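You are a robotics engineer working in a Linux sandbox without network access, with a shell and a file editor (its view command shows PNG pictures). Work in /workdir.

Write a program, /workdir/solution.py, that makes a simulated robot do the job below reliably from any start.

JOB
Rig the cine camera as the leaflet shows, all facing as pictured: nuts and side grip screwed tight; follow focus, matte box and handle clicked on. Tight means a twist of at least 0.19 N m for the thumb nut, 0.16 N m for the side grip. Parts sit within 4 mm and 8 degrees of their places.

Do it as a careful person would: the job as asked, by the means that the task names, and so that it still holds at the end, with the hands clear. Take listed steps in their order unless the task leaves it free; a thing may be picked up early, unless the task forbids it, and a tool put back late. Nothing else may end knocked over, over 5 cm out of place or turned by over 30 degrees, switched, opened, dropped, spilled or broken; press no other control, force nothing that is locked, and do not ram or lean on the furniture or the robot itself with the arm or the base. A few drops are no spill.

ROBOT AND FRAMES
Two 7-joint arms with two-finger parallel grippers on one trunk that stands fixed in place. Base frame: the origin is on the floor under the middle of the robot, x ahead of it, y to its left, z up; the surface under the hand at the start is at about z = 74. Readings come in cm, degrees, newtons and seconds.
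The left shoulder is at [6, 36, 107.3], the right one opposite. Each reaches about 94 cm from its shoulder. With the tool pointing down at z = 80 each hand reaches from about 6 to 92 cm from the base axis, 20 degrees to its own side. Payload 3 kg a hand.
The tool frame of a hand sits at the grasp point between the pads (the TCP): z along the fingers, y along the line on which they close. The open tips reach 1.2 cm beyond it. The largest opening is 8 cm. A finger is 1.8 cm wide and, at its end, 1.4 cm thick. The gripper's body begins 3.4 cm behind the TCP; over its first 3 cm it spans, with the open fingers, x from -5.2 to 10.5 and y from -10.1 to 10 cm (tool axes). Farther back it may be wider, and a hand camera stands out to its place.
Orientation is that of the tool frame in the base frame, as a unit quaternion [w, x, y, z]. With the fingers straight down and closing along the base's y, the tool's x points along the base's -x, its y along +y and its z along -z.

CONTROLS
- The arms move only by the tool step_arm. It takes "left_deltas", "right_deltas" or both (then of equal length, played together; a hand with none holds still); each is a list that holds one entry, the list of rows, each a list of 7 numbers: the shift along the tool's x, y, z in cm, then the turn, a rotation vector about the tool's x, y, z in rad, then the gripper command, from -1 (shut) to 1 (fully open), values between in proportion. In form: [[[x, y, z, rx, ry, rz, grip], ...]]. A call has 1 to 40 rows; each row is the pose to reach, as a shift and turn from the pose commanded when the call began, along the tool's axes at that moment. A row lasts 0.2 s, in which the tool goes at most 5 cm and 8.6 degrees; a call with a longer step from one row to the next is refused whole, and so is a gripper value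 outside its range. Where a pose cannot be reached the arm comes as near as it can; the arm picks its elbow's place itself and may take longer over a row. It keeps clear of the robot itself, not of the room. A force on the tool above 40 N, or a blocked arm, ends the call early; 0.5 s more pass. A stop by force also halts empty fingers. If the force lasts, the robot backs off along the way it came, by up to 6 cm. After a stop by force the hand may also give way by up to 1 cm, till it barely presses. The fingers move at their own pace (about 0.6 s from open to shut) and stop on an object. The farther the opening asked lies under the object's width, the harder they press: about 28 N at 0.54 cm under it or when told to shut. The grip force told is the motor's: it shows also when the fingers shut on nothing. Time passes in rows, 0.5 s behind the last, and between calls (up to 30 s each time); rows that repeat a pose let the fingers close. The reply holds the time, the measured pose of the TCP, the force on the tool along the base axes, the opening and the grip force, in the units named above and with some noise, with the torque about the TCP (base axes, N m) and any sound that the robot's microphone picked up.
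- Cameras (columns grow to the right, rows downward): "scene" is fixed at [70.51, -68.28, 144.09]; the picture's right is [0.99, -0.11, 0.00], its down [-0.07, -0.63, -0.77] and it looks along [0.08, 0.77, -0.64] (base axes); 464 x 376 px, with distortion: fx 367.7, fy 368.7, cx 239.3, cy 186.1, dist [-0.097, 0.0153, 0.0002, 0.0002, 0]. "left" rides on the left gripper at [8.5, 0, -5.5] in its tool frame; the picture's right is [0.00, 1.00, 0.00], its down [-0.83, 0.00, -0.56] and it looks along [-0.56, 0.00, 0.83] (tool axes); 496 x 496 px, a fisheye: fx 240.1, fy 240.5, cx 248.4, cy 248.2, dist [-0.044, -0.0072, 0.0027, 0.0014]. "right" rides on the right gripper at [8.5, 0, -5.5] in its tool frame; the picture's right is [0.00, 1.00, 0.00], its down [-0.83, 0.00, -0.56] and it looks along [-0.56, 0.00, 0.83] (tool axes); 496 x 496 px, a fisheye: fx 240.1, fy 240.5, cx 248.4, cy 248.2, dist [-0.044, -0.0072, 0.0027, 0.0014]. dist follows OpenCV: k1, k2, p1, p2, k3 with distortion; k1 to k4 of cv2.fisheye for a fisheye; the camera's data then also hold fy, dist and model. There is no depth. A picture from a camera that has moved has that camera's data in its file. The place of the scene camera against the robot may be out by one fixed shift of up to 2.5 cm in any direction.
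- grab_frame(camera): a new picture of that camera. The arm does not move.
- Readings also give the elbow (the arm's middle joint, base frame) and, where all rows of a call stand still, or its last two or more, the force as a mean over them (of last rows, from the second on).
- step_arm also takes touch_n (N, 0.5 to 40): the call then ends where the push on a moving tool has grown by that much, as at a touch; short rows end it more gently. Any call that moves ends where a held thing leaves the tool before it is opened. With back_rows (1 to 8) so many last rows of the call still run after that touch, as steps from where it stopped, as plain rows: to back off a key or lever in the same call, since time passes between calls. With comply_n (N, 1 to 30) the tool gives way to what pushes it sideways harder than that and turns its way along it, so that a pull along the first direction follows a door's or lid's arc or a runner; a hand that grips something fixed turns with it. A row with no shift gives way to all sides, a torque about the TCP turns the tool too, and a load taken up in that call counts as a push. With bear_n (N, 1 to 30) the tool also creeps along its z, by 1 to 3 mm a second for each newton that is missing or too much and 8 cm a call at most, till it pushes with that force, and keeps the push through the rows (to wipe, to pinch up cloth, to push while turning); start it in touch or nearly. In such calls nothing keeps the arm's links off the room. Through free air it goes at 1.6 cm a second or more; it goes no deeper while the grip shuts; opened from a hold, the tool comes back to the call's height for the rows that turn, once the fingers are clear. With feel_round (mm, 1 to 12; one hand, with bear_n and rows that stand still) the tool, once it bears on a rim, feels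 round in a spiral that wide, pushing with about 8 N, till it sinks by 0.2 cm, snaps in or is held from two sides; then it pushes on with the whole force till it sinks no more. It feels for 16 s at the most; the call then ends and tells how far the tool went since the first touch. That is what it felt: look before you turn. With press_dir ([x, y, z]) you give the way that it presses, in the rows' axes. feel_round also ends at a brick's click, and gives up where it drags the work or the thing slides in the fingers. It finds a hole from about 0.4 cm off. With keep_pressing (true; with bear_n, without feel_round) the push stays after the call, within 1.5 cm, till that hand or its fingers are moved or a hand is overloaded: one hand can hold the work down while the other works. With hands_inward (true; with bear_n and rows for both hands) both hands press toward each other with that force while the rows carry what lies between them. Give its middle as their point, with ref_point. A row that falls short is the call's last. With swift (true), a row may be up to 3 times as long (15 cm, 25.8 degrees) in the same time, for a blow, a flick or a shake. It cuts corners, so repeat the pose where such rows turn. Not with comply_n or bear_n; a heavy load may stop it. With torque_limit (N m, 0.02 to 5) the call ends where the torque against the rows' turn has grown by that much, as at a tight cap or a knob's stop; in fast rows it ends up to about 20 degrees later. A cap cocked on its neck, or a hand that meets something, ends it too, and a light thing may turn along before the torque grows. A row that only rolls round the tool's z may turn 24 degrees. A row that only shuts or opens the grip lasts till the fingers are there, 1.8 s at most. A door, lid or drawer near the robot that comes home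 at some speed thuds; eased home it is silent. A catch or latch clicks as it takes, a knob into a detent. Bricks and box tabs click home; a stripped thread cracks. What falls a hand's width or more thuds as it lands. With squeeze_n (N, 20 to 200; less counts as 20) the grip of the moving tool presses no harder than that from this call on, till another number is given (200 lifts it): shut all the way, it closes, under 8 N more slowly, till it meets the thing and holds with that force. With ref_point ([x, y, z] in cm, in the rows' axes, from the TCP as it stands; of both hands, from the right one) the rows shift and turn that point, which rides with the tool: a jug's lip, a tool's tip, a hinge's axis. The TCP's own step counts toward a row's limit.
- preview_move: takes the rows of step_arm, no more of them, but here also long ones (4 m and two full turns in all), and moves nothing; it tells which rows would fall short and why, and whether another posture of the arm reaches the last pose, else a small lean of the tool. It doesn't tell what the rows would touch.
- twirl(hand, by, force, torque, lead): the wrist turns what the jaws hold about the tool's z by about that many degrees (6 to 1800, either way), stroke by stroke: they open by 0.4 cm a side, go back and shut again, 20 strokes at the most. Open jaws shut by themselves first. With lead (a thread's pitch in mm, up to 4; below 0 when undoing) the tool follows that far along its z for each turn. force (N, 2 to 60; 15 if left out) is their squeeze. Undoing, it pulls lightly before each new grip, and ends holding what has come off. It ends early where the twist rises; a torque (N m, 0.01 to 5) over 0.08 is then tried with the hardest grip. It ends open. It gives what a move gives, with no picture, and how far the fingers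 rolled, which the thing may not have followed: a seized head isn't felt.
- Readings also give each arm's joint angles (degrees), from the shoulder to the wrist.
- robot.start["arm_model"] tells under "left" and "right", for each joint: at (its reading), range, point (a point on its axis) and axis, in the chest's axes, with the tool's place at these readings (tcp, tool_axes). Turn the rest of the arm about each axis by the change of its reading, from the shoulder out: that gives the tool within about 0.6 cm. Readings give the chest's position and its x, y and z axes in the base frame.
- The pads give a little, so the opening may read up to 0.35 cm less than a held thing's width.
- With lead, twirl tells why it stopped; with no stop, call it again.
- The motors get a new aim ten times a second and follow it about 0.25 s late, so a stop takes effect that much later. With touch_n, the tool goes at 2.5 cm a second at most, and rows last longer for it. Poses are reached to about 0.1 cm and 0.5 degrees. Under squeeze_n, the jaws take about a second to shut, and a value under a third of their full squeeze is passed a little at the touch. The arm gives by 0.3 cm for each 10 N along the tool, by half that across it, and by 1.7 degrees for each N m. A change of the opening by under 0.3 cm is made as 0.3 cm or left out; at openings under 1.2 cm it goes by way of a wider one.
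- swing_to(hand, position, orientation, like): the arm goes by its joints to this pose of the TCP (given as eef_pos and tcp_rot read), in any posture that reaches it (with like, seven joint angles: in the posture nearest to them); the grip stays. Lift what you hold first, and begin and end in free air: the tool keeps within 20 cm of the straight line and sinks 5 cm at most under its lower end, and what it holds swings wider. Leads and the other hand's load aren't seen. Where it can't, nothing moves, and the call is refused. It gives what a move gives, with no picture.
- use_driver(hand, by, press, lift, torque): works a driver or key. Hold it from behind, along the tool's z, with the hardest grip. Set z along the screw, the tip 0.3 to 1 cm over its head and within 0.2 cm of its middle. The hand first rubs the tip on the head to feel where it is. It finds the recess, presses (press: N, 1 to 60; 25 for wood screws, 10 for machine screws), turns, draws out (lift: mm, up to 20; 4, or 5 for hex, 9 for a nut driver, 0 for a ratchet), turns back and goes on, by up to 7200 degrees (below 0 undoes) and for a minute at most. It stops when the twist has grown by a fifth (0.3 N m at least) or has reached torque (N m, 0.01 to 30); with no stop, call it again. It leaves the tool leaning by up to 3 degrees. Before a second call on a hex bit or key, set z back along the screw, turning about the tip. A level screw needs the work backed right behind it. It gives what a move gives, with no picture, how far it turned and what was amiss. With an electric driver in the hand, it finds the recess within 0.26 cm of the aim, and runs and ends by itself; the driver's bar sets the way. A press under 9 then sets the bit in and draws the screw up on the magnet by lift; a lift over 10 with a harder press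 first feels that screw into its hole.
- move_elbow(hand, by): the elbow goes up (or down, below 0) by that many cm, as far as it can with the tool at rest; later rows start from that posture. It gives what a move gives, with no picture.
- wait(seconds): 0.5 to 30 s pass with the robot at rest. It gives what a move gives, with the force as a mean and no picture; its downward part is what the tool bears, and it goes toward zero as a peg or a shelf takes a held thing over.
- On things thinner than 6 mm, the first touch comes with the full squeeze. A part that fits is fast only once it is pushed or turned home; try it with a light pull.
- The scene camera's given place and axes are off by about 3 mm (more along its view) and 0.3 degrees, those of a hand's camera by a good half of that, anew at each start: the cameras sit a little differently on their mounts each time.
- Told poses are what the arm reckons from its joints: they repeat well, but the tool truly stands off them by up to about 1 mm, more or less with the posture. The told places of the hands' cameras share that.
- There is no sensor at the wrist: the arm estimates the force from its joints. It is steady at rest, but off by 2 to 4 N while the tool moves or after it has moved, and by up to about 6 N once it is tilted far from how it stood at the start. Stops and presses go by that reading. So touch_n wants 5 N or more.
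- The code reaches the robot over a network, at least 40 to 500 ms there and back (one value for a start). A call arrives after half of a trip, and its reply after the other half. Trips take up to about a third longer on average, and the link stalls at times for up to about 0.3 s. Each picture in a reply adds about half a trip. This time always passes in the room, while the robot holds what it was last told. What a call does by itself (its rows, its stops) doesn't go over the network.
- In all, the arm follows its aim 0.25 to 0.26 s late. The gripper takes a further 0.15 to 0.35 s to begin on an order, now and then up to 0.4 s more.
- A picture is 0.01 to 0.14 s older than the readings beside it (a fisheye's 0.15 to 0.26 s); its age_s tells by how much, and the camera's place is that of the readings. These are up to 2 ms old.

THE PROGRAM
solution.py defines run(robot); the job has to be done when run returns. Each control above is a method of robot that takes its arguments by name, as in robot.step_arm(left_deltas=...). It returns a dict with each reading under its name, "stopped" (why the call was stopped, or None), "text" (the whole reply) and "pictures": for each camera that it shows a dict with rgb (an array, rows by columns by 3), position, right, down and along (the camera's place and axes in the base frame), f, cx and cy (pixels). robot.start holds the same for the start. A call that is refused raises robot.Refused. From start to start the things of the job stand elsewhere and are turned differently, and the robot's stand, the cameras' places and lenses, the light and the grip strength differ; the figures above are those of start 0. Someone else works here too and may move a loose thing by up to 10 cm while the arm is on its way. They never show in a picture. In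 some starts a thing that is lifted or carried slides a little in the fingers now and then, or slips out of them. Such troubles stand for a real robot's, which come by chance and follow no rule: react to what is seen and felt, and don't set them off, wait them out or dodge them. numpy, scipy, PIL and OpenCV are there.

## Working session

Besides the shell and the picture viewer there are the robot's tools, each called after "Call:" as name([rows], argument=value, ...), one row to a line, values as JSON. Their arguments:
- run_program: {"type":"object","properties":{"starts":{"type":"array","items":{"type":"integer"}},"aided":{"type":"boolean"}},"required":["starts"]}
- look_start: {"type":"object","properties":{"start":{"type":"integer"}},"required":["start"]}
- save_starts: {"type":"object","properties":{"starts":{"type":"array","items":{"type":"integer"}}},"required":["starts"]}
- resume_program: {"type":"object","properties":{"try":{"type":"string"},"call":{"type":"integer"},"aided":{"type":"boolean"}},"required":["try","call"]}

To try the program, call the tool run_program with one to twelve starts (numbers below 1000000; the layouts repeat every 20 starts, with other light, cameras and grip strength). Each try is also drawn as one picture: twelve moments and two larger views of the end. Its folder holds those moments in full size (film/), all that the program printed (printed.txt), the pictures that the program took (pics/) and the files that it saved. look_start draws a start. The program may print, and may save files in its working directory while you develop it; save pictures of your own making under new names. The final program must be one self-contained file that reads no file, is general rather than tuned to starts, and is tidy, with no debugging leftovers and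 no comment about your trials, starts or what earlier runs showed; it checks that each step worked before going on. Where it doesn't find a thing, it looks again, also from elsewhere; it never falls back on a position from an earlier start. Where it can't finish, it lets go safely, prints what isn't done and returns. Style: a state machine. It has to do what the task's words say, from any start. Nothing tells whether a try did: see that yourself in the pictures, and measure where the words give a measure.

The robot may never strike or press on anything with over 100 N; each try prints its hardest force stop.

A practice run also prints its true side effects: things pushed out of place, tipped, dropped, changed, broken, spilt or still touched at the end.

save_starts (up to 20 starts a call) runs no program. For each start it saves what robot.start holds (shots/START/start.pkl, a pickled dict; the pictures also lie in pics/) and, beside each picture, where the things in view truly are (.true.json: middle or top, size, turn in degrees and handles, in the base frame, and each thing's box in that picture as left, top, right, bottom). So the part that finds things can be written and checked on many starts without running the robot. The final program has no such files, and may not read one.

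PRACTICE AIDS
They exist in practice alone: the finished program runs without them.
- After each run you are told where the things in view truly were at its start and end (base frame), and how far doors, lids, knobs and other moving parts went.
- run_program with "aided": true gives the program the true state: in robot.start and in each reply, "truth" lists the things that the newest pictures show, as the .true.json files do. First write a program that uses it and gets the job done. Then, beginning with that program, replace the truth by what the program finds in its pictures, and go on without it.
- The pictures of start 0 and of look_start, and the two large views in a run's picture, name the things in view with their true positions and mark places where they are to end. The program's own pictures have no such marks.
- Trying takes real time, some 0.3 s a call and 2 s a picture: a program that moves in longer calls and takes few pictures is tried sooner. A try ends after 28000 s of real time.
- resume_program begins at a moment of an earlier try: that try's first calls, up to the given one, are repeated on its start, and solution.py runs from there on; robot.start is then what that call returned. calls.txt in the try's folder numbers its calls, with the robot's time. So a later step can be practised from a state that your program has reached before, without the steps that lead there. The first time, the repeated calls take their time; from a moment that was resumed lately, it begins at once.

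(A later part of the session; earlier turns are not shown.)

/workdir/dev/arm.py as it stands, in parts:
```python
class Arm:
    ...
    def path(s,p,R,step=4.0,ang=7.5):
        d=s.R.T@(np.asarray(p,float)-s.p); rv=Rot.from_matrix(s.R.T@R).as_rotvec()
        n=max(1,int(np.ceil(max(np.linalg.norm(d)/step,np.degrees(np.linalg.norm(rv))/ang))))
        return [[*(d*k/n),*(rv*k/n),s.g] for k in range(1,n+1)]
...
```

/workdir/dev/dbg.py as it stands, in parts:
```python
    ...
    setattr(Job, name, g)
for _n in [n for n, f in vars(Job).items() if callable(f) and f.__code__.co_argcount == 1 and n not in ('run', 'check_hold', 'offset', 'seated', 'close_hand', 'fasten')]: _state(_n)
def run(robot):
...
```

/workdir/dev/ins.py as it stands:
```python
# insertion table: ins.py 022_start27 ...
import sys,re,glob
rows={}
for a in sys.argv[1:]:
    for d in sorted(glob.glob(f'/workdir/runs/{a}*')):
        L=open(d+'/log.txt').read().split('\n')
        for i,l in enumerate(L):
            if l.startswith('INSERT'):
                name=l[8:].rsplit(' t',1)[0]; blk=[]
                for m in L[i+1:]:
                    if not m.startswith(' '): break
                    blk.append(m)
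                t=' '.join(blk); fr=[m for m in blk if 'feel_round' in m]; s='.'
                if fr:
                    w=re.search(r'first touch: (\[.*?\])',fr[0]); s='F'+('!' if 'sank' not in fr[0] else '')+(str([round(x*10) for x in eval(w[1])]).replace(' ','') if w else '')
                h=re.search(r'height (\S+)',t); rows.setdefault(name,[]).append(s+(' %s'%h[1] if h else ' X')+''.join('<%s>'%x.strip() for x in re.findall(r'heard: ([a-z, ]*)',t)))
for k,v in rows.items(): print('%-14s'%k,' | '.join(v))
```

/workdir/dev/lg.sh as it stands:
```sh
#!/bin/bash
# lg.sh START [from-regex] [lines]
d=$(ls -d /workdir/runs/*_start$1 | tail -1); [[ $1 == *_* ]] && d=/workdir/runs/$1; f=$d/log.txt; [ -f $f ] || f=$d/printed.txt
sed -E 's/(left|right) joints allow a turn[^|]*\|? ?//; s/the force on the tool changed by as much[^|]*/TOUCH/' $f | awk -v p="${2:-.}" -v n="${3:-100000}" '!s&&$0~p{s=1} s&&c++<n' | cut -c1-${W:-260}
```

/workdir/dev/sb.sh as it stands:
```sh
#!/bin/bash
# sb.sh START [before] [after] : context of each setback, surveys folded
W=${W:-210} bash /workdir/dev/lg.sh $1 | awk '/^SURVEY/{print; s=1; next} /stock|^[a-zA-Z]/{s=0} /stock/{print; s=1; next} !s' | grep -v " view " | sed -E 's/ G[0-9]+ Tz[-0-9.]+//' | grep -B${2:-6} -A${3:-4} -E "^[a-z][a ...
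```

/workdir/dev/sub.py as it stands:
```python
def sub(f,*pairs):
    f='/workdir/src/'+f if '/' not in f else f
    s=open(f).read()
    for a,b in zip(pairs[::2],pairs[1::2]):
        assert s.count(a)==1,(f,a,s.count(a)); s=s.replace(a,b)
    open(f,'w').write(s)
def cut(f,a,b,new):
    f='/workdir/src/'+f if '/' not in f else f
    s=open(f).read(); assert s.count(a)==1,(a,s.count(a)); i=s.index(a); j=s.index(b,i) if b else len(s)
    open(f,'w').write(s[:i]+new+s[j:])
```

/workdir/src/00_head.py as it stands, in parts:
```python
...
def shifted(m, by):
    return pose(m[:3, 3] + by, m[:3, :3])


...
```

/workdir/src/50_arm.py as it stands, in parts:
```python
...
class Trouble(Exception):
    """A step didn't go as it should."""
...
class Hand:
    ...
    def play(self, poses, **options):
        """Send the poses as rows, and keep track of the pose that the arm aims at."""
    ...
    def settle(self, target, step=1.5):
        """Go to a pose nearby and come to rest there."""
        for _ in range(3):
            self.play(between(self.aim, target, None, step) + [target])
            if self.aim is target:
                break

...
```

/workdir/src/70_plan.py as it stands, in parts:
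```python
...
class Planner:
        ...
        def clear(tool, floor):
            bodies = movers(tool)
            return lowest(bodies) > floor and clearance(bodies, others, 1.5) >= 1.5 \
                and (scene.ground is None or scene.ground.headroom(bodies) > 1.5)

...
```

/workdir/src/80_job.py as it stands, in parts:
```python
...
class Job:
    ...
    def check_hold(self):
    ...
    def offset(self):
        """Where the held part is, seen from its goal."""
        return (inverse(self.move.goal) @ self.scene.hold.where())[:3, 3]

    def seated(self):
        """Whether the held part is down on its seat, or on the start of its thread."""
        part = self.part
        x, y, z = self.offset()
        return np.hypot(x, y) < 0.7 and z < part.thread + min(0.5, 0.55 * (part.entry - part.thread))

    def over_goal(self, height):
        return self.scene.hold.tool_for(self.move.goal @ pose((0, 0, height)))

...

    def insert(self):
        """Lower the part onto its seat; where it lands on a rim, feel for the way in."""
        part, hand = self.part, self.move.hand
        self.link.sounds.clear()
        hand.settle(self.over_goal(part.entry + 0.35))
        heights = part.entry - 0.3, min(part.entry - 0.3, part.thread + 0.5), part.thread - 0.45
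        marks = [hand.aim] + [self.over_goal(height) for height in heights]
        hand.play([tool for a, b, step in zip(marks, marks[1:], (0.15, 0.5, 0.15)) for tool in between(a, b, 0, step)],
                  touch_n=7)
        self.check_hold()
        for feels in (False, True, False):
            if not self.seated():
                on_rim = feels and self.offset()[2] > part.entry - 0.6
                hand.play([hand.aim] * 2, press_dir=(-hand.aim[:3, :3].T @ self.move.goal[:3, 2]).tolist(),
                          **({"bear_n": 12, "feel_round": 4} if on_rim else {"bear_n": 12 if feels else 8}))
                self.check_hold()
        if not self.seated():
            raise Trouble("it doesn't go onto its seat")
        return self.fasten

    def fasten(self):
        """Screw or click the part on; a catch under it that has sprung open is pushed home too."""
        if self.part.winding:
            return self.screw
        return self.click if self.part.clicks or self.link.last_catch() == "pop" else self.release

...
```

```bash
cd /workdir; python3 dev/ins.py 028; for s in 11 15 3; do echo == $s; W=300 bash dev/sb.sh $s 14 3 | sed -E 's/J[-0-9,]+ //; s/the commanded pose.*//' | grep -B14 -A3 "go onto" ; done
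```

```text
follow focus   . 0.15 | . 0.18 | . 0.22 | . 0.13 | . 0.12 | . 0.18 | . 0.14 | . 0.13 | . 0.13 | . 0.17
side grip      . 0.49 | . 0.48 | . 0.48 | F[-1,0,-8] 0.70 | . 0.48 | . 0.49 | . 0.51 | . 0.47 | . 0.47 | . 0.47
cage post      . X | F![2,-1,-83] 0.46 | . 0.07 | . 0.07 | . 0.05 | . 0.05 | . X | . 0.09 | . 0.06 | . 0.03 | . 0.05 | . 0.07 | . 0.23 | . X | . 0.10 | . 0.09 | . 0.07 | . 0.05 | . 0.07 | . 0.05 | . 0.04 | . 0.05 | . 0.04
cine camera    . -0.02 | . -0.00 | . -0.02 | . 0.01 | . 0.03 | . 0.16 | . 0.02 | . 0.06 | . 0.14 | . 0.05
matte box      . 0.14 | . 0.12 | . 0.17 | . 0.13 | . 0.17 | . 0.12 | . 0.19 | . 0.10 | . 0.16 | . 0.10
teal filter    . 0.02 | . 0.05 | . 0.05 | . 0.03 | . 0.03 | . 0.04 | . 0.07 | . -0.05 | . 0.00 | . 0.03
orange filter  . 0.00 | . -0.04 | . X | . 0.01 | . -0.04 | . -0.04 | . -0.06 | . 0.04 | . -0.04 | . 0.04 | . -0.01
top plate      . 0.06 | . 0.41 | . 0.08 | . 0.05 | . 0.04 | . 0.06 | . 0.03 | . 0.03 | . 0.03 | . 0.03
thumb nut      . 0.76 | . 0.70 | . 0.70 | . 0.66 | . 0.71 | . 0.68 | . 0.72 | . 0.67 | . 0.62 | . 0.67 | . 0.72 | . 0.69 | . 0.68 | . 0.65 | . 0.70 | . 0.64 | . 0.67 | . 0.61 | . 0.71 | . 0.69
microphone     . 0.05 | F[0,0,-8] 0.07 | . 0.09 | . 0.17 | F[-1,0,-8] 0.08 | . 0.04 | . 0.09 | F[0,0,-8] 0.08 | . 0.08 | . 0.05
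battery        . -0.04 | . -0.02 | . -0.05 | . -0.04 | . -0.06 | . 0.01 | . -0.03 | . -0.03 | . -0.00 | . 0.00
top handle     . 0.18 | F[0,0,-7] 0.24 | . 0.13 | F[0,-1,-7] 0.24 | F[-1,0,-7] 0.26 | . 0.23 | . 0.23 | . 0.18 | F[-1,0,-7] 0.25 | F[-1,0,-8] 0.06<snap>
field monitor  . 0.24 | . -0.05 | . -0.09 | . 0.41 | . -0.02 | . -0.09 | . -0.01 | . 0.41 | . -0.00 | F[0,0,-8] -0.08
== 11
   #152 t342 r n5 {'touch_n': 20} -> [56.49, -26.95, 83.05] w1.56 F[1, 1, -1] yaw-180 
ALIGN: cage post t342 cpu39
   #153 t345 r n14  -> [50.06, -10.71, 96.79] w1.56 F[-1, 0, 0] yaw-180 
     refit_rig rod base 0.54*0.74 moved [-0.1, 0.08, -0.01] [-0.0, 0.0, 0.0] ERR [-0.04, 0.09, -0.07] yaw -0.2 tilt 0.0/0.0
     refit_held cage post 0.66 0.67 moved [0.08, -0.02, 0.03] [0.0, -0.3, -0.0] ERR [0.08, -0.0, -0.02] yaw 0.0 tilt 0.4/0.0
   #155 t348 r n7 {'touch_n': 8} -> [49.92, -10.59, 93.91] w1.56 F[0, 1, 0] yaw-180 
     refit_rig rod base 0.53*0.74 moved [0.02, 0.01, -0.02] [-0.0, 0.0, -0.1] ERR [-0.02, 0.11, -0.09] yaw -0.3 tilt 0.0/0.0
     refit_held cage post 0.65 0.67 moved [0.01, -0.0, -0.0] [0.0, 0.1, -0.0] ERR [0.04, -0.0, -0.11] yaw 0.0 tilt 0.3/0.0
INSERT: cage post t348 cpu39
   #157 t350 r n2  -> [49.91, -10.58, 93.65] w1.56 F[0, 1, 1] yaw-180 
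   #158 t353 r n29 {'touch_n': 7} -> [50.0, -10.57, 89.52] w1.56 F[3, 0, 0] yaw-180 stopped in row 14 (right hand): TOUCH
   #159 t355 r n2 {'press_dir': [-0.0, 0.0, 1.0], 'bear_n': 8} -> [50.0, -10.57, 89.07] w1.56 F[2, -1, 2] yaw-180 
   #160 t356 r n2 {'press_dir': [0.0, 0.01, 1.0], 'bear_n': 12} -> [49.98, -10.59, 88.59] w1.56 F[3, -2, 1] yaw-180 
   #161 t357 r n2 {'press_dir': [0.0, 0.01, 1.0], 'bear_n': 8} -> [50.0, -10.58, 88.24] w1.56 F[2, -1, 3] yaw-180 
cage post: it doesn't go onto its seat
RECOVER: cage post t357 cpu39
   #162 t360 r n10 {'touch_n': 12} -> [50.0, -10.57, 90.65] w1.56 F[1, 0, 0] yaw-180 
ALIGN: cage post t360 cpu39
== 15
   #211 t423 r n5 {'touch_n': 20} -> [66.58, -19.09, 82.98] w1.52 F[-1, -2, -1] yaw-30 
ALIGN: cage post t423 cpu63
   #212 t426 r n14  -> [64.76, -3.63, 96.93] w1.52 F[-2, -2, -2] yaw1 
     refit_rig rod base 0.53*0.76 moved [0.01, -0.06, -0.02] [-0.0, 0.0, 0.1] ERR [0.17, 0.01, -0.04] yaw -0.2 tilt 0.0/0.0
     refit_held cage post 0.55 0.59 moved [-0.05, 0.08, 0.06] [-0.1, 0.0, -0.1] ERR [-0.1, 0.02, -0.03] yaw 0.0 tilt 0.2/0.0
   #214 t429 r n7 {'touch_n': 8} -> [64.75, -3.77, 93.92] w1.52 F[-2, -1, -1] yaw1 
     refit_rig rod base 0.52*0.76 moved [-0.02, 0.0, -0.0] [-0.0, 0.0, 0.1] ERR [0.15, 0.02, -0.04] yaw -0.2 tilt 0.1/0.0
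     refit_held cage post 0.64 0.60 moved [0.03, -0.01, 0.03] [-0.0, -0.5, 0.1] ERR [-0.01, -0.03, -0.02] yaw 0.0 tilt 0.6/0.0
INSERT: cage post t429 cpu63
   #216 t430 r n2  -> [64.97, -3.7, 93.64] w1.52 F[-1, -1, -2] yaw0 
   #217 t434 r n29 {'touch_n': 7} -> [64.95, -3.72, 89.01] w1.44 F[-2, -3, -3] yaw0 stopped in row 15 (right hand): TOUCH
   #218 t434 r n2 {'press_dir': [0.01, 0.01, 1.0], 'bear_n': 8} -> [64.93, -3.73, 88.21] w1.44 F[-2, -4, -1] yaw1 
   #219 t435 r n2 {'press_dir': [0.0, 0.01, 1.0], 'bear_n': 12} -> [64.92, -3.7, 87.4] w1.44 F[-6, -5, 2] yaw1 
   #220 t436 r n2 {'press_dir': [0.0, 0.01, 1.0], 'bear_n': 8} -> [64.9, -3.7, 87.08] w1.44 F[-4, -3, 0] yaw1 
cage post: it doesn't go onto its seat
RECOVER: cage post t436 cpu63
   #221 t439 r n10 {'touch_n': 12} -> [64.96, -3.68, 89.35] w1.44 F[-5, 0, -2] yaw1 
ALIGN: cage post t439 cpu63
--
   #307 t612 l n18  -> [60.61, 11.8, 99.5] w2.52 F[2, 0, -1] yaw90 
     refit_rig rod base 0.60*0.92 moved [0.03, 0.1, 0.03] [-0.0, 0.0, 0.2] ERR [0.07, 0.19, -0.01] yaw -0.2 tilt 0.0/0.0
     fit matte box 0.70*0.91 moved [0.02, -0.01, -0.0] [-0.1, -0.0, 0.1] ERR [0.02, 0.13, -0.07] yaw -0.0 tilt 0.0/0.0
     refit_held orange filter 0.63 0.65 moved [0.04, -0.0, -0.01] [-0.2, -0.3, -0.5] ERR [0.03, -0.04, -0.03] yaw 0.0 tilt 0.5/0.0
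   #309 t614 l n7 {'touch_n': 8} -> [60.61, 11.88, 96.68] w2.52 F[2, 0, -1] yaw91 
     refit_rig rod base 0.59*0.89 moved [-0.02, -0.03, 0.01] [0.0, -0.0, -0.1] ERR [0.04, 0.17, -0.0] yaw -0.3 tilt 0.0/0.0
     fit matte box 0.66*0.89 moved [0.02, 0.0, 0.01] [0.0, -0.1, 0.0] ERR [0.03, 0.1, -0.04] yaw -0.1 tilt 0.1/0.0
     refit_held orange filter 0.62 0.62 moved [0.0, 0.0, -0.0] [-0.0, -0.0, -0.1] ERR [0.04, -0.07, 0.04] yaw 0.0 tilt 0.6/0.0
INSERT: orange filter t614 cpu73
   #311 t616 l n2  -> [60.61, 11.89, 96.46] w2.52 F[4, 0, -2] yaw91 
   #312 t619 l n27 {'touch_n': 7} -> [60.66, 11.82, 91.31] w2.52 F[-1, -2, 0] yaw90 stopped in row 16 (left hand): TOUCH
   #313 t620 l n2 {'press_dir': [-0.01, -0.0, 1.0], 'bear_n': 8} -> [60.65, 11.81, 90.84] w2.52 F[-1, -3, 1] yaw91 
   #314 t621 l n2 {'press_dir': [-0.0, -0.01, 1.0], 'bear_n': 12} -> [60.65, 11.79, 90.11] w2.52 F[-3, -1, 2] yaw91 
   #315 t622 l n2 {'press_dir': [-0.0, -0.01, 1.0], 'bear_n': 8} -> [60.67, 11.8, 89.84] w2.52 F[-1, -1, 3] yaw91 
orange filter: it doesn't go onto its seat
RECOVER: orange filter t622 cpu73
   #316 t625 l n10 {'touch_n': 12} -> [60.66, 11.83, 92.21] w2.52 F[0, -3, -2] yaw91 
ALIGN: orange filter t625 cpu73
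== 3
   #171 t394 r n5 {'touch_n': 20} -> [63.4, -31.62, 82.94] w1.49 F[1, 0, 1] yaw-30 
ALIGN: cage post t394 cpu36
   #172 t398 r n15  -> [60.41, -11.93, 96.57] w1.49 F[1, -1, 1] yaw0 
     refit_rig rod base 0.54*0.81 moved [0.05, 0.02, -0.01] [-0.0, 0.0, 0.1] ERR [0.07, 0.18, -0.04] yaw -0.2 tilt 0.0/0.0
     refit_held cage post 0.60 0.68 moved [-0.03, 0.01, 0.08] [-0.1, -0.3, 0.0] ERR [-0.08, 0.06, -0.07] yaw 0.0 tilt 0.4/1.0
   #174 t400 r n7 {'touch_n': 8} -> [60.63, -12.04, 93.78] w1.49 F[2, -1, 2] yaw0 
     refit_rig rod base 0.53*0.81 moved [-0.01, -0.0, -0.0] [0.0, 0.0, 0.0] ERR [0.06, 0.18, -0.04] yaw -0.2 tilt 0.0/0.0
     refit_held cage post 0.68 0.70 moved [0.02, 0.0, 0.02] [0.0, -0.1, -0.0] ERR [-0.05, 0.05, -0.04] yaw 0.0 tilt 0.4/1.0
INSERT: cage post t400 cpu36
   #176 t403 r n2  -> [60.63, -12.02, 93.51] w1.49 F[2, -2, -1] yaw0 
   #177 t407 r n29 {'touch_n': 7} -> [60.6, -12.05, 87.39] w1.46 F[-2, 0, 2] yaw0 stopped in row 18 (right hand): TOUCH
   #178 t408 r n2 {'press_dir': [0.01, -0.0, 1.0], 'bear_n': 8} -> [60.57, -12.05, 87.08] w1.46 F[-2, 0, 2] yaw0 
   #179 t410 r n2 {'press_dir': [0.01, -0.01, 1.0], 'bear_n': 12} -> [60.57, -12.08, 86.54] w1.46 F[-2, 0, 2] yaw0 
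   #180 t411 r n2 {'press_dir': [0.01, -0.01, 1.0], 'bear_n': 8} -> [60.56, -12.09, 86.29] w1.46 F[0, 1, 3] yaw0 
cage post: it doesn't go onto its seat
RECOVER: cage post t411 cpu36
   #181 t414 r n10 {'touch_n': 12} -> [60.58, -12.07, 88.75] w1.46 F[2, 1, 1] yaw0 
ALIGN: cage post t414 cpu36
```

```bash
cd /workdir; python3 - <<'E'
import sys; sys.path.insert(0,'dev')
from sub import *
cut('80_job.py','    def insert(self):','    def fasten','''    def insert(self):
        """Lower the part onto its seat, anew where it rubs; where it stays on a rim, feel for the way in."""
        part, hand = self.part, self.move.hand
        self.link.sounds.clear()
        hand.settle(self.over_goal(part.entry + 0.35))
        for attempt in range(7):
            if attempt < 2 or self.offset()[2] < part.entry - 0.6:
                self.sink()
            elif attempt == 2:
                down = -hand.aim[:3, :3].T @ self.move.goal[:3, 2]
                hand.play([hand.aim] * 2, feel_round=4, bear_n=12, press_dir=down.tolist())
            self.check_hold()
            if self.seated() and (attempt or self.offset()[2] < part.thread + 0.28):
                return self.fasten
        raise Trouble("it doesn't go onto its seat")

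''')
sub('80_job.py','''    def over_goal(self, height):''','''    def sink(self):
        """Lower the held part till it touches, slowly where it meets its host and where it comes to sit."""
        part, hand = self.part, self.move.hand
        heights = [self.offset()[2]]
        while heights[-1] > part.thread - 0.45:
            heights.append(heights[-1] - (0.5 if part.thread + 0.9 < heights[-1] < part.entry - 0.3 else 0.15))
        hand.play([shifted(hand.aim, (height - heights[0]) * self.move.goal[:3, 2]) for height in heights], touch_n=7)

    def over_goal(self, height):''')
sub('/workdir/dev/dbg.py',"'offset', ","'offset', 'sink', ")
E
for s in 2 7 15 19; do echo == $s; W=260 bash dev/sb.sh $s 9 7 | sed -E 's/the commanded pose.*//' | grep -v "go onto" | awk '1' | grep -B9 -A7 -E "^(thumb nut|battery|follow focus|cine camera|field monitor): "; done
```

```text
== 2
   #267 t524 r n0 {'hand': 'right', 'position': [46.0, -47.0, 112], 'orientation': [0, 0, 1, 0], 'like': [-9.104217545760529, -22.44265116563386, -5.936992925879072, 143.7145488185682, -2.620847023737859, 58.66135721218508, -13.235121785732815]} -> [45.99, -47
   #268 t527 r n11  -> [48.16, -27.4, 87.11] w4.45 F[-1, 0, 2] yaw-180 J-6,3,18,151,-3,26,14 
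   #269 t530 r n9 {'touch_n': 12} -> [48.2, -27.47, 83.09] w4.45 F[-1, -1, 2] yaw-180 J-5,10,15,150,-9,20,18 
     fit thumb nut 0.76*0.95 moved [-0.01, -0.1, 0.01] [-0.0, -0.1, 0.0] ERR [-0.05, -0.05, 0.06] yaw 0.0 tilt 0.1/0.0
GRASP: thumb nut t530 cpu52
   #271 t531 r n1  -> [48.15, -27.58, 82.2] w4.45 F[-1, -1, 2] yaw-180 J-5,12,14,150,-10,19,19 
   #272 t534 r n15 {'touch_n': 7} -> [48.24, -27.59, 76.2] w4.45 F[0, 0, 1] yaw-180 J1,23,7,148,-18,10,25 
   #273 t536 r n1  -> [48.24, -27.59, 76.2] w0.00 F[0, 0, 1] yaw-180 J1,23,7,148,-18,10,25 
   #274 t537 r n1  -> [48.24, -27.59, 76.2] w4.54 F[0, 0, 1] yaw-180 J1,23,7,148,-18,10,25 
thumb nut: the fingers didn't close on it
RECOVER: thumb nut t537 cpu52
   #275 t538 r n5  -> [48.19, -27.6, 80.17] w4.54 F[0, 1, 1] yaw-180 J-3,15,12,150,-13,16,21 
SURVEY: thumb nut t538 cpu52
     stock thumb nut [53.4, -21.2, 74.4]/0/0, thumb nut [48.2, -22.0, 74.4]/0/0, microphone [63.7, -28.7, 74.3]/-90/0, battery [54.1, 22.3, 74.3]/90/0, top handle [69.3, -26.7, 74.4]/-89/0, field monitor [66.4, -37.7, 74.3]/-89/0
PLAN thumb nut right p0 mount lean 0/0 op 3.0/4.5 goal [50.1 -5.6 86. ] -60 y [0.  0.  1.8] w2.5
APPROACH: thumb nut t564 cpu56
   #294 t569 r n1  -> [50.01, -12.05, 102.98] w3.04 F[0, 0, 2] yaw-180 J7,-6,21,131,2,54,27 
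== 7
   #442 t1058 l n16  -> [59.83, 16.24, 87.51] w7.36 F[-1, -2, -2] yaw93 J4,22,16,122,-9,37,-60 
     fit battery 0.76*0.96 moved [-0.01, -0.01, -0.12] [-0.1, 0.0, 0.5] ERR [-0.01, -0.02, -0.12] yaw 0.0 tilt 0.1/0.0
GRASP: battery t1058 cpu50
   #444 t1060 l n1  -> [59.63, 16.38, 86.36] w7.36 F[0, -2, -1] yaw93 J4,23,16,123,-10,36,-60 
   #445 t1064 l n15 {'touch_n': 7} -> [59.7, 16.39, 80.3] w7.36 F[-2, -4, 2] yaw93 J6,30,14,122,-13,29,-58 
   #446 t1066 l n1  -> [59.7, 16.4, 80.31] w5.40 F[-2, -4, 2] yaw93 J6,30,14,122,-13,29,-58 
   #447 t1068 l n5 {'touch_n': 20} -> [59.67, 16.43, 82.73] w5.40 F[-1, -3, -1] yaw93 J5,27,15,122,-12,32,-58 
ALIGN: battery t1068 cpu50
   #448 t1070 l n19  -> [59.62, 16.46, 92.91] w0.00 F[0, -2, 0] yaw94 J2,15,18,122,-6,43,-62 stopped in row 4 (left hand): the held thing left the tool; 
battery: it slipped out of the fingers
RECOVER: battery t1070 cpu50
   #449 t1072 l n6  -> [59.58, 16.46, 96.93] w0.00 F[-2, -2, -2] yaw94 J2,11,19,121,-4,48,-63 
SURVEY: battery t1072 cpu51
     stock battery [58.2, 16.0, 74.3]/-94/0, top handle [72.5, -32.0, 74.3]/-89/0, field monitor [69.5, -42.9, 74.4]/-90/0
PLAN battery left p0 mount lean 0/0 op 7.4/7.4 goal [ 55.7 -15.1  78. ] -90 y [0. 0. 6.] w5.4
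APPROACH: battery t1125 cpu65
   #474 t1142 l n1  -> [63.04, 18.45, 99.01] w7.33 F[-1, -2, 0] yaw30 J-15,16,34,114,-11,54,-125 
== 15
   #44 t112 l n1  -> [60.62, -1.22, 86.31] w7.16 F[2, -1, 0] yaw0 J10,38,27,101,-22,46,-132 
   #45 t115 l n16  -> [55.44, 26.18, 87.09] w7.16 F[2, -2, 1] yaw86 J10,14,4,134,-26,38,-59 
   #46 t117 l n5 {'touch_n': 12} -> [55.48, 26.17, 85.05] w7.16 F[2, 0, 1] yaw85 J10,16,4,134,-28,36,-58 
     fit follow focus 0.64*0.94 moved [0.13, -0.02, 0.0] [0.1, -0.2, -0.3] ERR [0.01, -0.03, 0.03] yaw -0.9 tilt 0.3/0.0
GRASP: follow focus t117 cpu47
   #48 t118 l n1  -> [55.6, 26.43, 84.11] w7.16 F[2, 0, 1] yaw85 J10,18,3,133,-29,34,-58 
   #49 t122 l n16 {'touch_n': 7} -> [55.74, 28.03, 78.34] w7.16 F[2, 0, -2] yaw85 J12,26,-2,132,-32,27,-55 
   #50 t124 l n1  -> [55.74, 28.03, 78.34] w5.16 F[2, 0, -1] yaw85 J12,26,-2,132,-32,27,-55 
   #51 t126 l n5 {'touch_n': 20} -> [55.68, 27.89, 81.0] w0.00 F[2, -1, 2] yaw85 J11,22,-0,133,-30,30,-57 stopped in row 5 (left hand): the held thing left the tool; 
follow focus: it slipped out of the fingers
RECOVER: follow focus t126 cpu47
   #52 t127 l n6  -> [55.62, 26.9, 84.76] w0.00 F[2, -2, 0] yaw85 J11,16,1,134,-28,35,-59 
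SURVEY: follow focus t127 cpu47
     stock follow focus [59.2, 27.5, 74.2]/-97/0, side grip [61.7, -21.9, 74.4]/0/0, cage post [66.8, -24.1, 74.4]/0/0, cage post [66.6, -19.2, 74.4]/0/0, cine camera [73.0, 29.0, 74.1]/158/0, matte box [72.7, 37.6, 74.2]/-95/0, teal filter [59.1, 38.8, 74.5]/
PLAN follow focus left p1 MOVE lean 15/15 op 7.2/7.2 goal [60.1 53.  74. ] -90 y [ 0.  -5.1  3.9] w5.2
APPROACH: follow focus t169 cpu58
   #77 t181 l n1  -> [62.67, 29.49, 99.09] w7.20 F[0, 0, -1] yaw30 J-1,9,7,120,-2,51,-142 
== 19
ALIGN: cine camera t435 cpu38
   #188 t439 l n16  -> [54.21, -0.45, 94.53] w5.58 F[2, 0, -2] yaw90 J26,18,12,114,-4,48,-50 
   #189 t443 l n15 {'touch_n': 12} -> [54.18, -0.39, 87.69] w5.58 F[0, 0, -3] yaw90 J29,25,8,115,-5,40,-50 
     refit_rig rod base 0.63*0.81 moved [-0.01, 0.02, 0.01] [0.0, -0.0, -0.1] ERR [-0.04, 0.1, -0.03] yaw 0.2 tilt 0.0/0.0
     refit_held cine camera 0.19 0.37 moved [-0.09, -0.26, -1.28] [-3.6, 0.2, 0.0] ERR [-0.08, -0.15, 0.46] yaw 0.1 tilt 3.8/0.0
   #191 t446 l n5 {'touch_n': 8} -> [54.21, -0.57, 86.22] w5.58 F[3, -1, -2] yaw90 J32,27,6,113,-9,42,-46 
     refit_rig rod base 0.61*0.79 moved [-0.0, -0.01, -0.0] [0.0, -0.0, -0.0] ERR [-0.05, 0.09, -0.03] yaw 0.1 tilt 0.0/0.0
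     refit_held cine camera 0.35 0.61 moved [0.01, 0.41, -0.75] [4.0, -0.0, 0.0] ERR [-0.13, -0.02, 0.01] yaw 0.2 tilt 4.2/4.0
   #193 t448 l n3 {'touch_n': 8} -> [54.18, -0.44, 86.93] w0.20 F[1, 0, -1] yaw90 J29,26,8,116,-5,39,-50 stopped in row 3 (left hand): the held thing left the tool; 
cine camera: it slipped out of the fingers
RECOVER: cine camera t448 cpu39
   #194 t451 l n6  -> [54.18, -0.43, 90.92] w0.00 F[1, 0, 1] yaw90 J28,22,9,115,-4,43,-50 
SURVEY: cine camera t451 cpu39
     stock cine camera [54.3, -1.9, 77.9]/-89/0, matte box [63.4, 38.8, 74.4]/-90/0, teal filter [49.9, 38.9, 74.5]/-90/0, orange filter [49.9, 34.5, 74.4]/-90/0, top plate [51.2, -40.4, 75.0]/-21/2, thumb nut [45.4, -27.5, 74.2]/0/0, thumb nut [44.8, -22.0, 7
PLAN cine camera left p0 mount lean 0/0 op 7.5/7.5 goal [54.3 -1.9 77.9] -89 y [-1.5  0.   5.8] w5.5
APPROACH: cine camera t494 cpu43
   #217 t500 l n1  -> [57.56, 2.76, 98.94] w7.51 F[1, 0, 0] yaw30 J26,16,7,110,-2,54,-116 
--
   #527 t1171 r n15 {'touch_n': 7} -> [64.42, -36.16, 80.27] w3.60 F[0, -1, 0] yaw-174 J-0,31,0,119,-0,30,-6 
   #528 t1173 r n1  -> [64.43, -36.16, 80.28] w1.56 F[0, -1, 0] yaw-174 J-0,31,0,119,-0,30,-6 
   #529 t1174 r n5 {'touch_n': 20} -> [64.42, -36.17, 82.72] w1.70 F[0, 0, -2] yaw-174 J-0,28,0,120,-0,32,-6 
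ALIGN: field monitor t1174 cpu58
   #530 t1179 r n20  -> [54.41, -4.35, 101.3] w1.53 F[1, -1, -5] yaw-180 J20,9,13,116,-3,55,35 
     refit_rig rod base 0.57*0.77 moved [-0.0, -0.02, -0.05] [0.0, 0.0, 0.1] ERR [0.06, 0.02, -0.01] yaw 0.2 tilt 0.0/0.0
     fit top handle 0.59*0.87 moved [0.0, -0.01, -0.0] [-0.1, -0.0, 0.5] ERR [-0.01, -0.07, -0.1] yaw 0.5 tilt 0.1/0.0
     refit_held field monitor 0.22 0.32 moved [1.01, 0.02, -1.19] [-0.3, -10.0, -0.2] ERR [0.35, -0.02, 1.07] yaw -0.3 tilt 10.1/2.0
   #532 t1182 r n5 {'touch_n': 8} -> [54.67, -4.36, 100.34] w1.53 F[-1, -1, -2] yaw-179 J19,13,13,112,1,61,31 stopped in row 5 (right hand): TOUCH
field monitor: the right hand was held up: stopped in row 5 (right hand): TOUCH
RECOVER: field monitor t1182 cpu59
   #533 t1185 r n10 {'touch_n': 12} -> [54.75, -4.36, 102.84] w1.53 F[-1, -1, -1] yaw-179 J19,11,14,110,2,64,31 
ALIGN: field monitor t1185 cpu59
   #534 t1187 r n6  -> [54.83, -4.43, 102.56] w1.53 F[-1, -2, -3] yaw-179 J19,14,14,106,3,70,30 
     refit_rig rod base 0.58*0.76 moved [-0.01, -0.01, 0.0] [0.0, -0.0, 0.0] ERR [0.05, 0.01, -0.01] yaw 0.2 tilt 0.1/0.0
     fit top handle 0.73*0.86 moved [-0.01, 0.01, 0.01] [0.0, -0.0, 0.2] ERR [-0.04, -0.08, -0.09] yaw 0.6 tilt 0.1/0.0
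     refit_held field monitor 0.27 0.65 moved [-0.91, -0.08, -1.11] [-0.2, 6.9, 0.3] ERR [0.06, -0.02, -0.21] yaw 0.0 tilt 8.3/9.0
```

```bash
cd /workdir; cat dev/rv.py dev/truth.py; W=230 bash dev/lg.sh 19 "ALIGN: field monitor" 50 | sed -E 's/the commanded pose.*//; s/ G[0-9]+ Tz[-0-9.]+//; s/J[-0-9,]+//' | tail -34;  grep -E "#19[02] view|#53[15] view" runs/028_start19/log.txt; grep -h refit_held runs/02[368]_*/log.txt | awk '{for(i=1;i<=NF;i++) if($i=="moved"){a=$(i-2);b=$(i-1)}; if (a<0.45) print}' | cut -c1-170
```

```text
from lib import *
import glob
def rdir(r): return glob.glob(f'/workdir/runs/{r}')[0] if '_' in r else glob.glob(f'/workdir/runs/*_start{r}')[-1]
def rdir(r): return sorted(glob.glob(f'/workdir/runs/{r}' if '_' in r else f'/workdir/runs/*_start{r}'))[-1]
def load(r,k):
    d=pickle.load(open(f'{rdir(r)}/view{k:03d}.pkl','rb')); v=View.__new__(View)
    v.rgb=d['rgb'].astype(np.float32)
    for a in('place','tool','focal','middle','dist','white'): setattr(v,a,d[a])
    v.hands=[b for t,o in d['hands'] for b in gripper(t,o)]; P=leaflet()
    for p,T,m in zip(P,d['parts'],d['mounted']): p.place,p.mounted=T,m
    v.held=None; v.bodies=list(v.hands)
    if d['hold']:
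        i,T,side=d['hold']; P[i].place=d['hands'][side=='right'][0]@T; v.held=P[i]; v.bodies.append(P[i].body)
    v.parts=P; v.truth=d['truth']; v.d=d; return v
def raw(v,g=.7): return views.gam(v.rgb[...,::-1].astype(np.uint8),g)
if __name__=='__main__':
    ims=[]; span=float(sys.argv[1]); dots=int(sys.argv[2])
    for a in sys.argv[3:]:
        r,ks=a.split(':')
        for k in ks.split(','):
            v=load(r,int(k)); c=apply(v.tool,(0,0,2.5 if v.held else 7))
            if span==0: ims.append(raw(v)); continue
            ims.append(overlay(v,[p.body for p in v.parts if p.place is not None and np.linalg.norm(p.place[:3,3]-c)<25]*bool(dots),c,span,520,others=v.hands))
    tile(ims,3,'v/a.png')
# dev only: poses from the practice truth
TRUE_NAMES={'rod base':'base','cine camera':'camera','orange filter frame':'orange','teal filter frame':'teal','brick battery':'battery','top plate':'plate','cage post':'post','camera microphone':'mic','field monitor':'monitor','follow focus':'focus','matte box':'matte','thumb nut':'nut','side grip':'grip','top handle':'handle'}
TRUE_CENTRE={'base':(0.15,-1.8,6.5),'camera':(-2.68,-0.03,3.5),'orange':(0,0,5.2),'teal':(0,0,5.2),'battery':(0,0,3.6),'plate':(0,0,0.9),'post':(0,0,3.6),'mic':(-0.15,0,2.0),'monitor':(0,0,3.6),'focus':(0,-1.6,2.63),'matte':(0.05,0,5.3),'nut':(0,0,0.75),'grip':(0,0,4.4),'handle':(-2.93,0,3.0)}
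def true_poses(things):
    out=[]
    for t in things:
        k=TRUE_NAMES.get(t['name'])
        if k: out.append((k,pose(t['centre'],turn('z',t['yaw']))@pose(-np.array(TRUE_CENTRE[k])),t['tilt']))
    return out
   #536 t1190 r n5 {'touch_n': 8} -> [54.53, -4.37, 100.84] w1.53 F[0, 1, -2] yaw-179  
   #537 view 85 right
     refit_rig rod base 0.58*0.76 moved [0.01, 0.0, -0.0] [0.0, -0.0, -0.0] ERR [0.06, 0.02, -0.02] yaw 0.1 tilt 0.1/0.0
     fit top handle 0.74*0.88 moved [0.03, 0.01, 0.01] [-0.0, 0.0, 0.3] ERR [-0.01, -0.07, -0.09] yaw 0.9 tilt 0.1/0.0
     refit_held field monitor 0.64 0.63 moved [0.01, 0.04, -0.0] [0.3, -0.1, 0.0] ERR [0.04, -0.04, -0.21] yaw 0.6 tilt 0.5/2.0
INSERT: field monitor t1190 cpu60
   #538 t1192 r n2  -> [54.52, -4.39, 100.67] w1.53 F[-1, 0, -2] yaw-180  
   #539 t1194 r n13 {'touch_n': 7} -> [54.63, -4.43, 100.1] w1.53 F[0, 0, 1] yaw-180  stopped in row 8 (right hand): TOUCH
   #540 t1196 r n2 {'press_dir': [-0.05, -0.0, 1.0], 'bear_n': 8} -> [54.63, -4.36, 99.75] w1.53 F[2, 0, -1] yaw-179  
     height 0.41
RELEASE: field monitor t1196 cpu60
   #541 t1197 r n1  -> [54.63, -4.37, 99.76] w3.54 F[1, -1, 0] yaw-179  
   #542 t1199 r n7  -> [54.97, -4.36, 106.74] w3.54 F[1, -2, -2] yaw-179  
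   #543 view 86 right
     refit_rig rod base 0.59*0.75 moved [0.0, 0.0, 0.02] [-0.0, 0.0, -0.1] ERR [0.07, 0.02, 0.0] yaw 0.0 tilt 0.0/0.0
     fit field monitor 0.78*0.86 moved [-0.0, 0.0, -0.03] [-0.1, -0.3, -0.1] ERR [0.01, 0.02, -0.12] yaw -0.4 tilt 0.4/0.0
SURVEY: field monitor t1199 cpu60
   #544 t1204 r n15  -> [45.81, -47.02, 105.88] w3.54 F[0, 0, -1] yaw180  
   #545 t1206 l n8  -> [49.9, 38.02, 102.88] w7.38 F[0, 0, 0] yaw180  
   #546 view 87 left
   #547 t1210 l n10  -> [67.99, 37.92, 102.92] w7.38 F[2, -1, 1] yaw180  
   #548 view 88 left
   #549 t1213 l n11  -> [67.87, 11.91, 102.95] w7.38 F[1, 0, 0] yaw180  
   #550 view 89 left
   #551 t1216 l n9  -> [50.04, 12.12, 103.05] w7.38 F[1, -2, 0] yaw180  
   #552 view 90 left
   #553 t1220 l n13  -> [46.11, 46.97, 106.04] w7.38 F[0, -1, 2] yaw180  
   #554 t1223 r n8  -> [50.04, -37.95, 103.01] w3.54 F[-1, 0, -1] yaw180  
   #555 view 91 right
   #556 t1226 r n9  -> [68.07, -38.01, 102.98] w3.54 F[0, 0, -1] yaw180  
   #557 view 92 right
   #558 t1230 r n11  -> [68.07, -12.0, 103.06] w3.54 F[0, -2, -2] yaw180  
   #559 view 93 right
   #560 t1233 r n9  -> [50.1, -11.98, 103.04] w3.54 F[1, 0, 0] yaw180  
   #190 view 30 left
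   #192 view 31 left
   #531 view 83 right
   #535 view 84 right
     refit_held follow focus 0.37 0.40 moved [-0.0, -0.01, 0.02] [-0.1, 0.9, -0.0] ERR [-0.1, 0.02, -0.01] yaw -0.2 tilt 0.9/1.0
     refit_held follow focus 0.37 0.46 moved [-0.04, -0.07, 0.04] [0.0, -0.4, -0.3] ERR [-0.09, 0.02, 0.01] yaw -0.3 tilt 0.3/0.0
     refit_held follow focus 0.42 0.44 moved [-0.05, 0.0, 0.04] [-0.0, 0.8, -0.0] ERR [-0.09, -0.02, 0.02] yaw -0.4 tilt 0.5/0.0
     refit_held follow focus 0.38 0.38 moved [-0.01, 0.01, 0.02] [0.1, 0.4, -0.4] ERR [-0.09, 0.08, -0.06] yaw -0.4 tilt 0.3/0.0
     refit_held follow focus 0.32 0.34 moved [0.05, -0.01, 0.04] [0.1, -0.2, -0.1] ERR [-0.08, -0.01, 0.04] yaw 0.0 tilt 0.1/0.0
     refit_held thumb nut 0.43 0.45 moved [0.03, 0.01, 0.01] [-0.1, -0.5, -0.0] ERR [0.07, 0.05, -0.04] yaw 0.0 tilt 0.8/0.0
     refit_held follow focus 0.35 0.44 moved [-0.01, -0.0, 0.03] [0.0, 0.3, -0.1] ERR [-0.05, 0.03, 0.02] yaw 0.7 tilt 0.4/0.0
     refit_held follow focus 0.36 0.43 moved [0.07, -0.0, 0.04] [0.1, -0.4, -0.1] ERR [-0.08, 0.0, 0.01] yaw 0.6 tilt 0.2/0.0
     refit_held microphone 0.40 0.60 moved [-0.03, -0.18, -0.29] [-5.6, -1.2, -0.1] ERR [0.01, -0.28, 0.06] yaw -0.4 tilt 5.6/6.0
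     refit_held follow focus 0.41 0.45 moved [-0.07, 0.03, 0.03] [-0.0, 0.4, -0.0] ERR [-0.1, 0.05, -0.04] yaw -0.2 tilt 0.5/0.0
     refit_held follow focus 0.44 0.45 moved [-0.04, 0.0, 0.01] [0.0, 0.5, 0.1] ERR [-0.21, 0.07, -0.01] yaw -0.1 tilt 0.9/0.0
     refit_held follow focus 0.38 0.37 moved [-0.02, -0.06, 0.03] [-0.1, 0.1, -0.3] ERR [-0.01, 0.08, 0.04] yaw -0.5 tilt 0.4/0.0
     refit_held follow focus 0.43 0.41 moved [0.01, 0.0, 0.02] [-0.0, 0.0, -0.1] ERR [-0.03, 0.04, -0.0] yaw -0.1 tilt 0.1/0.0
     refit_held follow focus 0.40 0.37 moved [0.01, -0.0, 0.03] [0.1, 0.2, -0.1] ERR [-0.21, -0.07, -0.04] yaw -0.5 tilt 0.2/1.0
     refit_held cine camera 0.40 0.41 moved [0.08, -0.03, 0.01] [-0.0, -0.2, 0.2] ERR [0.03, 0.07, -0.05] yaw -0.1 tilt 0.1/0.0
     refit_held top plate 0.39 0.60 moved [0.04, -0.13, -0.34] [-0.3, 0.3, -0.4] ERR [0.01, -0.0, -0.08] yaw -0.7 tilt 0.3/0.0
     refit_held follow focus 0.43 0.41 moved [0.01, -0.03, 0.02] [-0.1, 0.2, 0.1] ERR [-0.11, -0.04, 0.03] yaw -0.1 tilt 0.3/0.0
     refit_held follow focus 0.37 0.39 moved [0.01, 0.0, 0.03] [-0.0, 0.1, -0.0] ERR [-0.06, -0.02, 0.1] yaw -0.6 tilt 0.4/0.0
     refit_held follow focus 0.34 0.33 moved [0.03, -0.02, 0.01] [-0.0, 0.0, -0.2] ERR [-0.05, 0.05, -0.01] yaw -0.5 tilt 0.1/0.0
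     refit_held follow focus 0.39 0.38 moved [0.01, 0.0, 0.02] [0.1, 0.0, -0.0] ERR [-0.07, 0.06, -0.06] yaw 0.0 tilt 0.1/0.0
     refit_held follow focus 0.40 0.40 moved [-0.01, -0.07, 0.04] [-0.0, -0.1, -0.4] ERR [0.01, 0.04, 0.01] yaw -0.7 tilt 0.2/0.0
     refit_held follow focus 0.40 0.39 moved [-0.02, 0.0, 0.05] [-0.0, 0.5, -0.1] ERR [0.01, 0.02, 0.13] yaw -0.1 tilt 0.3/0.0
     refit_held top plate 0.22 0.55 moved [-0.02, -0.11, -0.61] [-1.0, 0.5, 0.2] ERR [0.06, -0.04, 0.07] yaw 0.4 tilt 0.9/1.0
     refit_held cine camera 0.19 0.37 moved [-0.09, -0.26, -1.28] [-3.6, 0.2, 0.0] ERR [-0.08, -0.15, 0.46] yaw 0.1 tilt 3.8/0.0
     refit_held cine camera 0.35 0.61 moved [0.01, 0.41, -0.75] [4.0, -0.0, 0.0] ERR [-0.13, -0.02, 0.01] yaw 0.2 tilt 4.2/4.0
     refit_held field monitor 0.22 0.32 moved [1.01, 0.02, -1.19] [-0.3, -10.0, -0.2] ERR [0.35, -0.02, 1.07] yaw -0.3 tilt 10.1/2.0
     refit_held field monitor 0.27 0.65 moved [-0.91, -0.08, -1.11] [-0.2, 6.9, 0.3] ERR [0.06, -0.02, -0.21] yaw 0.0 tilt 8.3/9.0
     refit_held follow focus 0.40 0.48 moved [-0.01, -0.03, 0.02] [-0.1, -0.1, -0.2] ERR [0.05, 0.05, 0.01] yaw -0.5 tilt 0.3/0.0
     refit_held follow focus 0.41 0.40 moved [0.04, 0.0, 0.03] [0.1, -0.2, -0.0] ERR [-0.0, 0.06, 0.02] yaw -0.5 tilt 0.5/0.0
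     refit_held follow focus 0.41 0.40 moved [-0.01, -0.01, 0.02] [0.1, 0.1, -0.2] ERR [-0.13, -0.04, 0.03] yaw -0.2 tilt 0.3/0.0
     refit_held follow focus 0.34 0.33 moved [0.05, -0.0, 0.03] [0.0, -0.2, -0.0] ERR [-0.08, -0.01, 0.11] yaw 0.1 tilt 0.1/0.0
     refit_held follow focus 0.40 0.45 moved [-0.07, -0.02, 0.05] [0.2, 0.1, -0.3] ERR [-0.04, 0.05, 0.01] yaw -0.5 tilt 0.2/0.0
     refit_held follow focus 0.40 0.40 moved [-0.0, -0.01, 0.05] [0.0, 0.3, -0.1] ERR [-0.09, -0.05, 0.08] yaw -0.5 tilt 0.6/0.0
```

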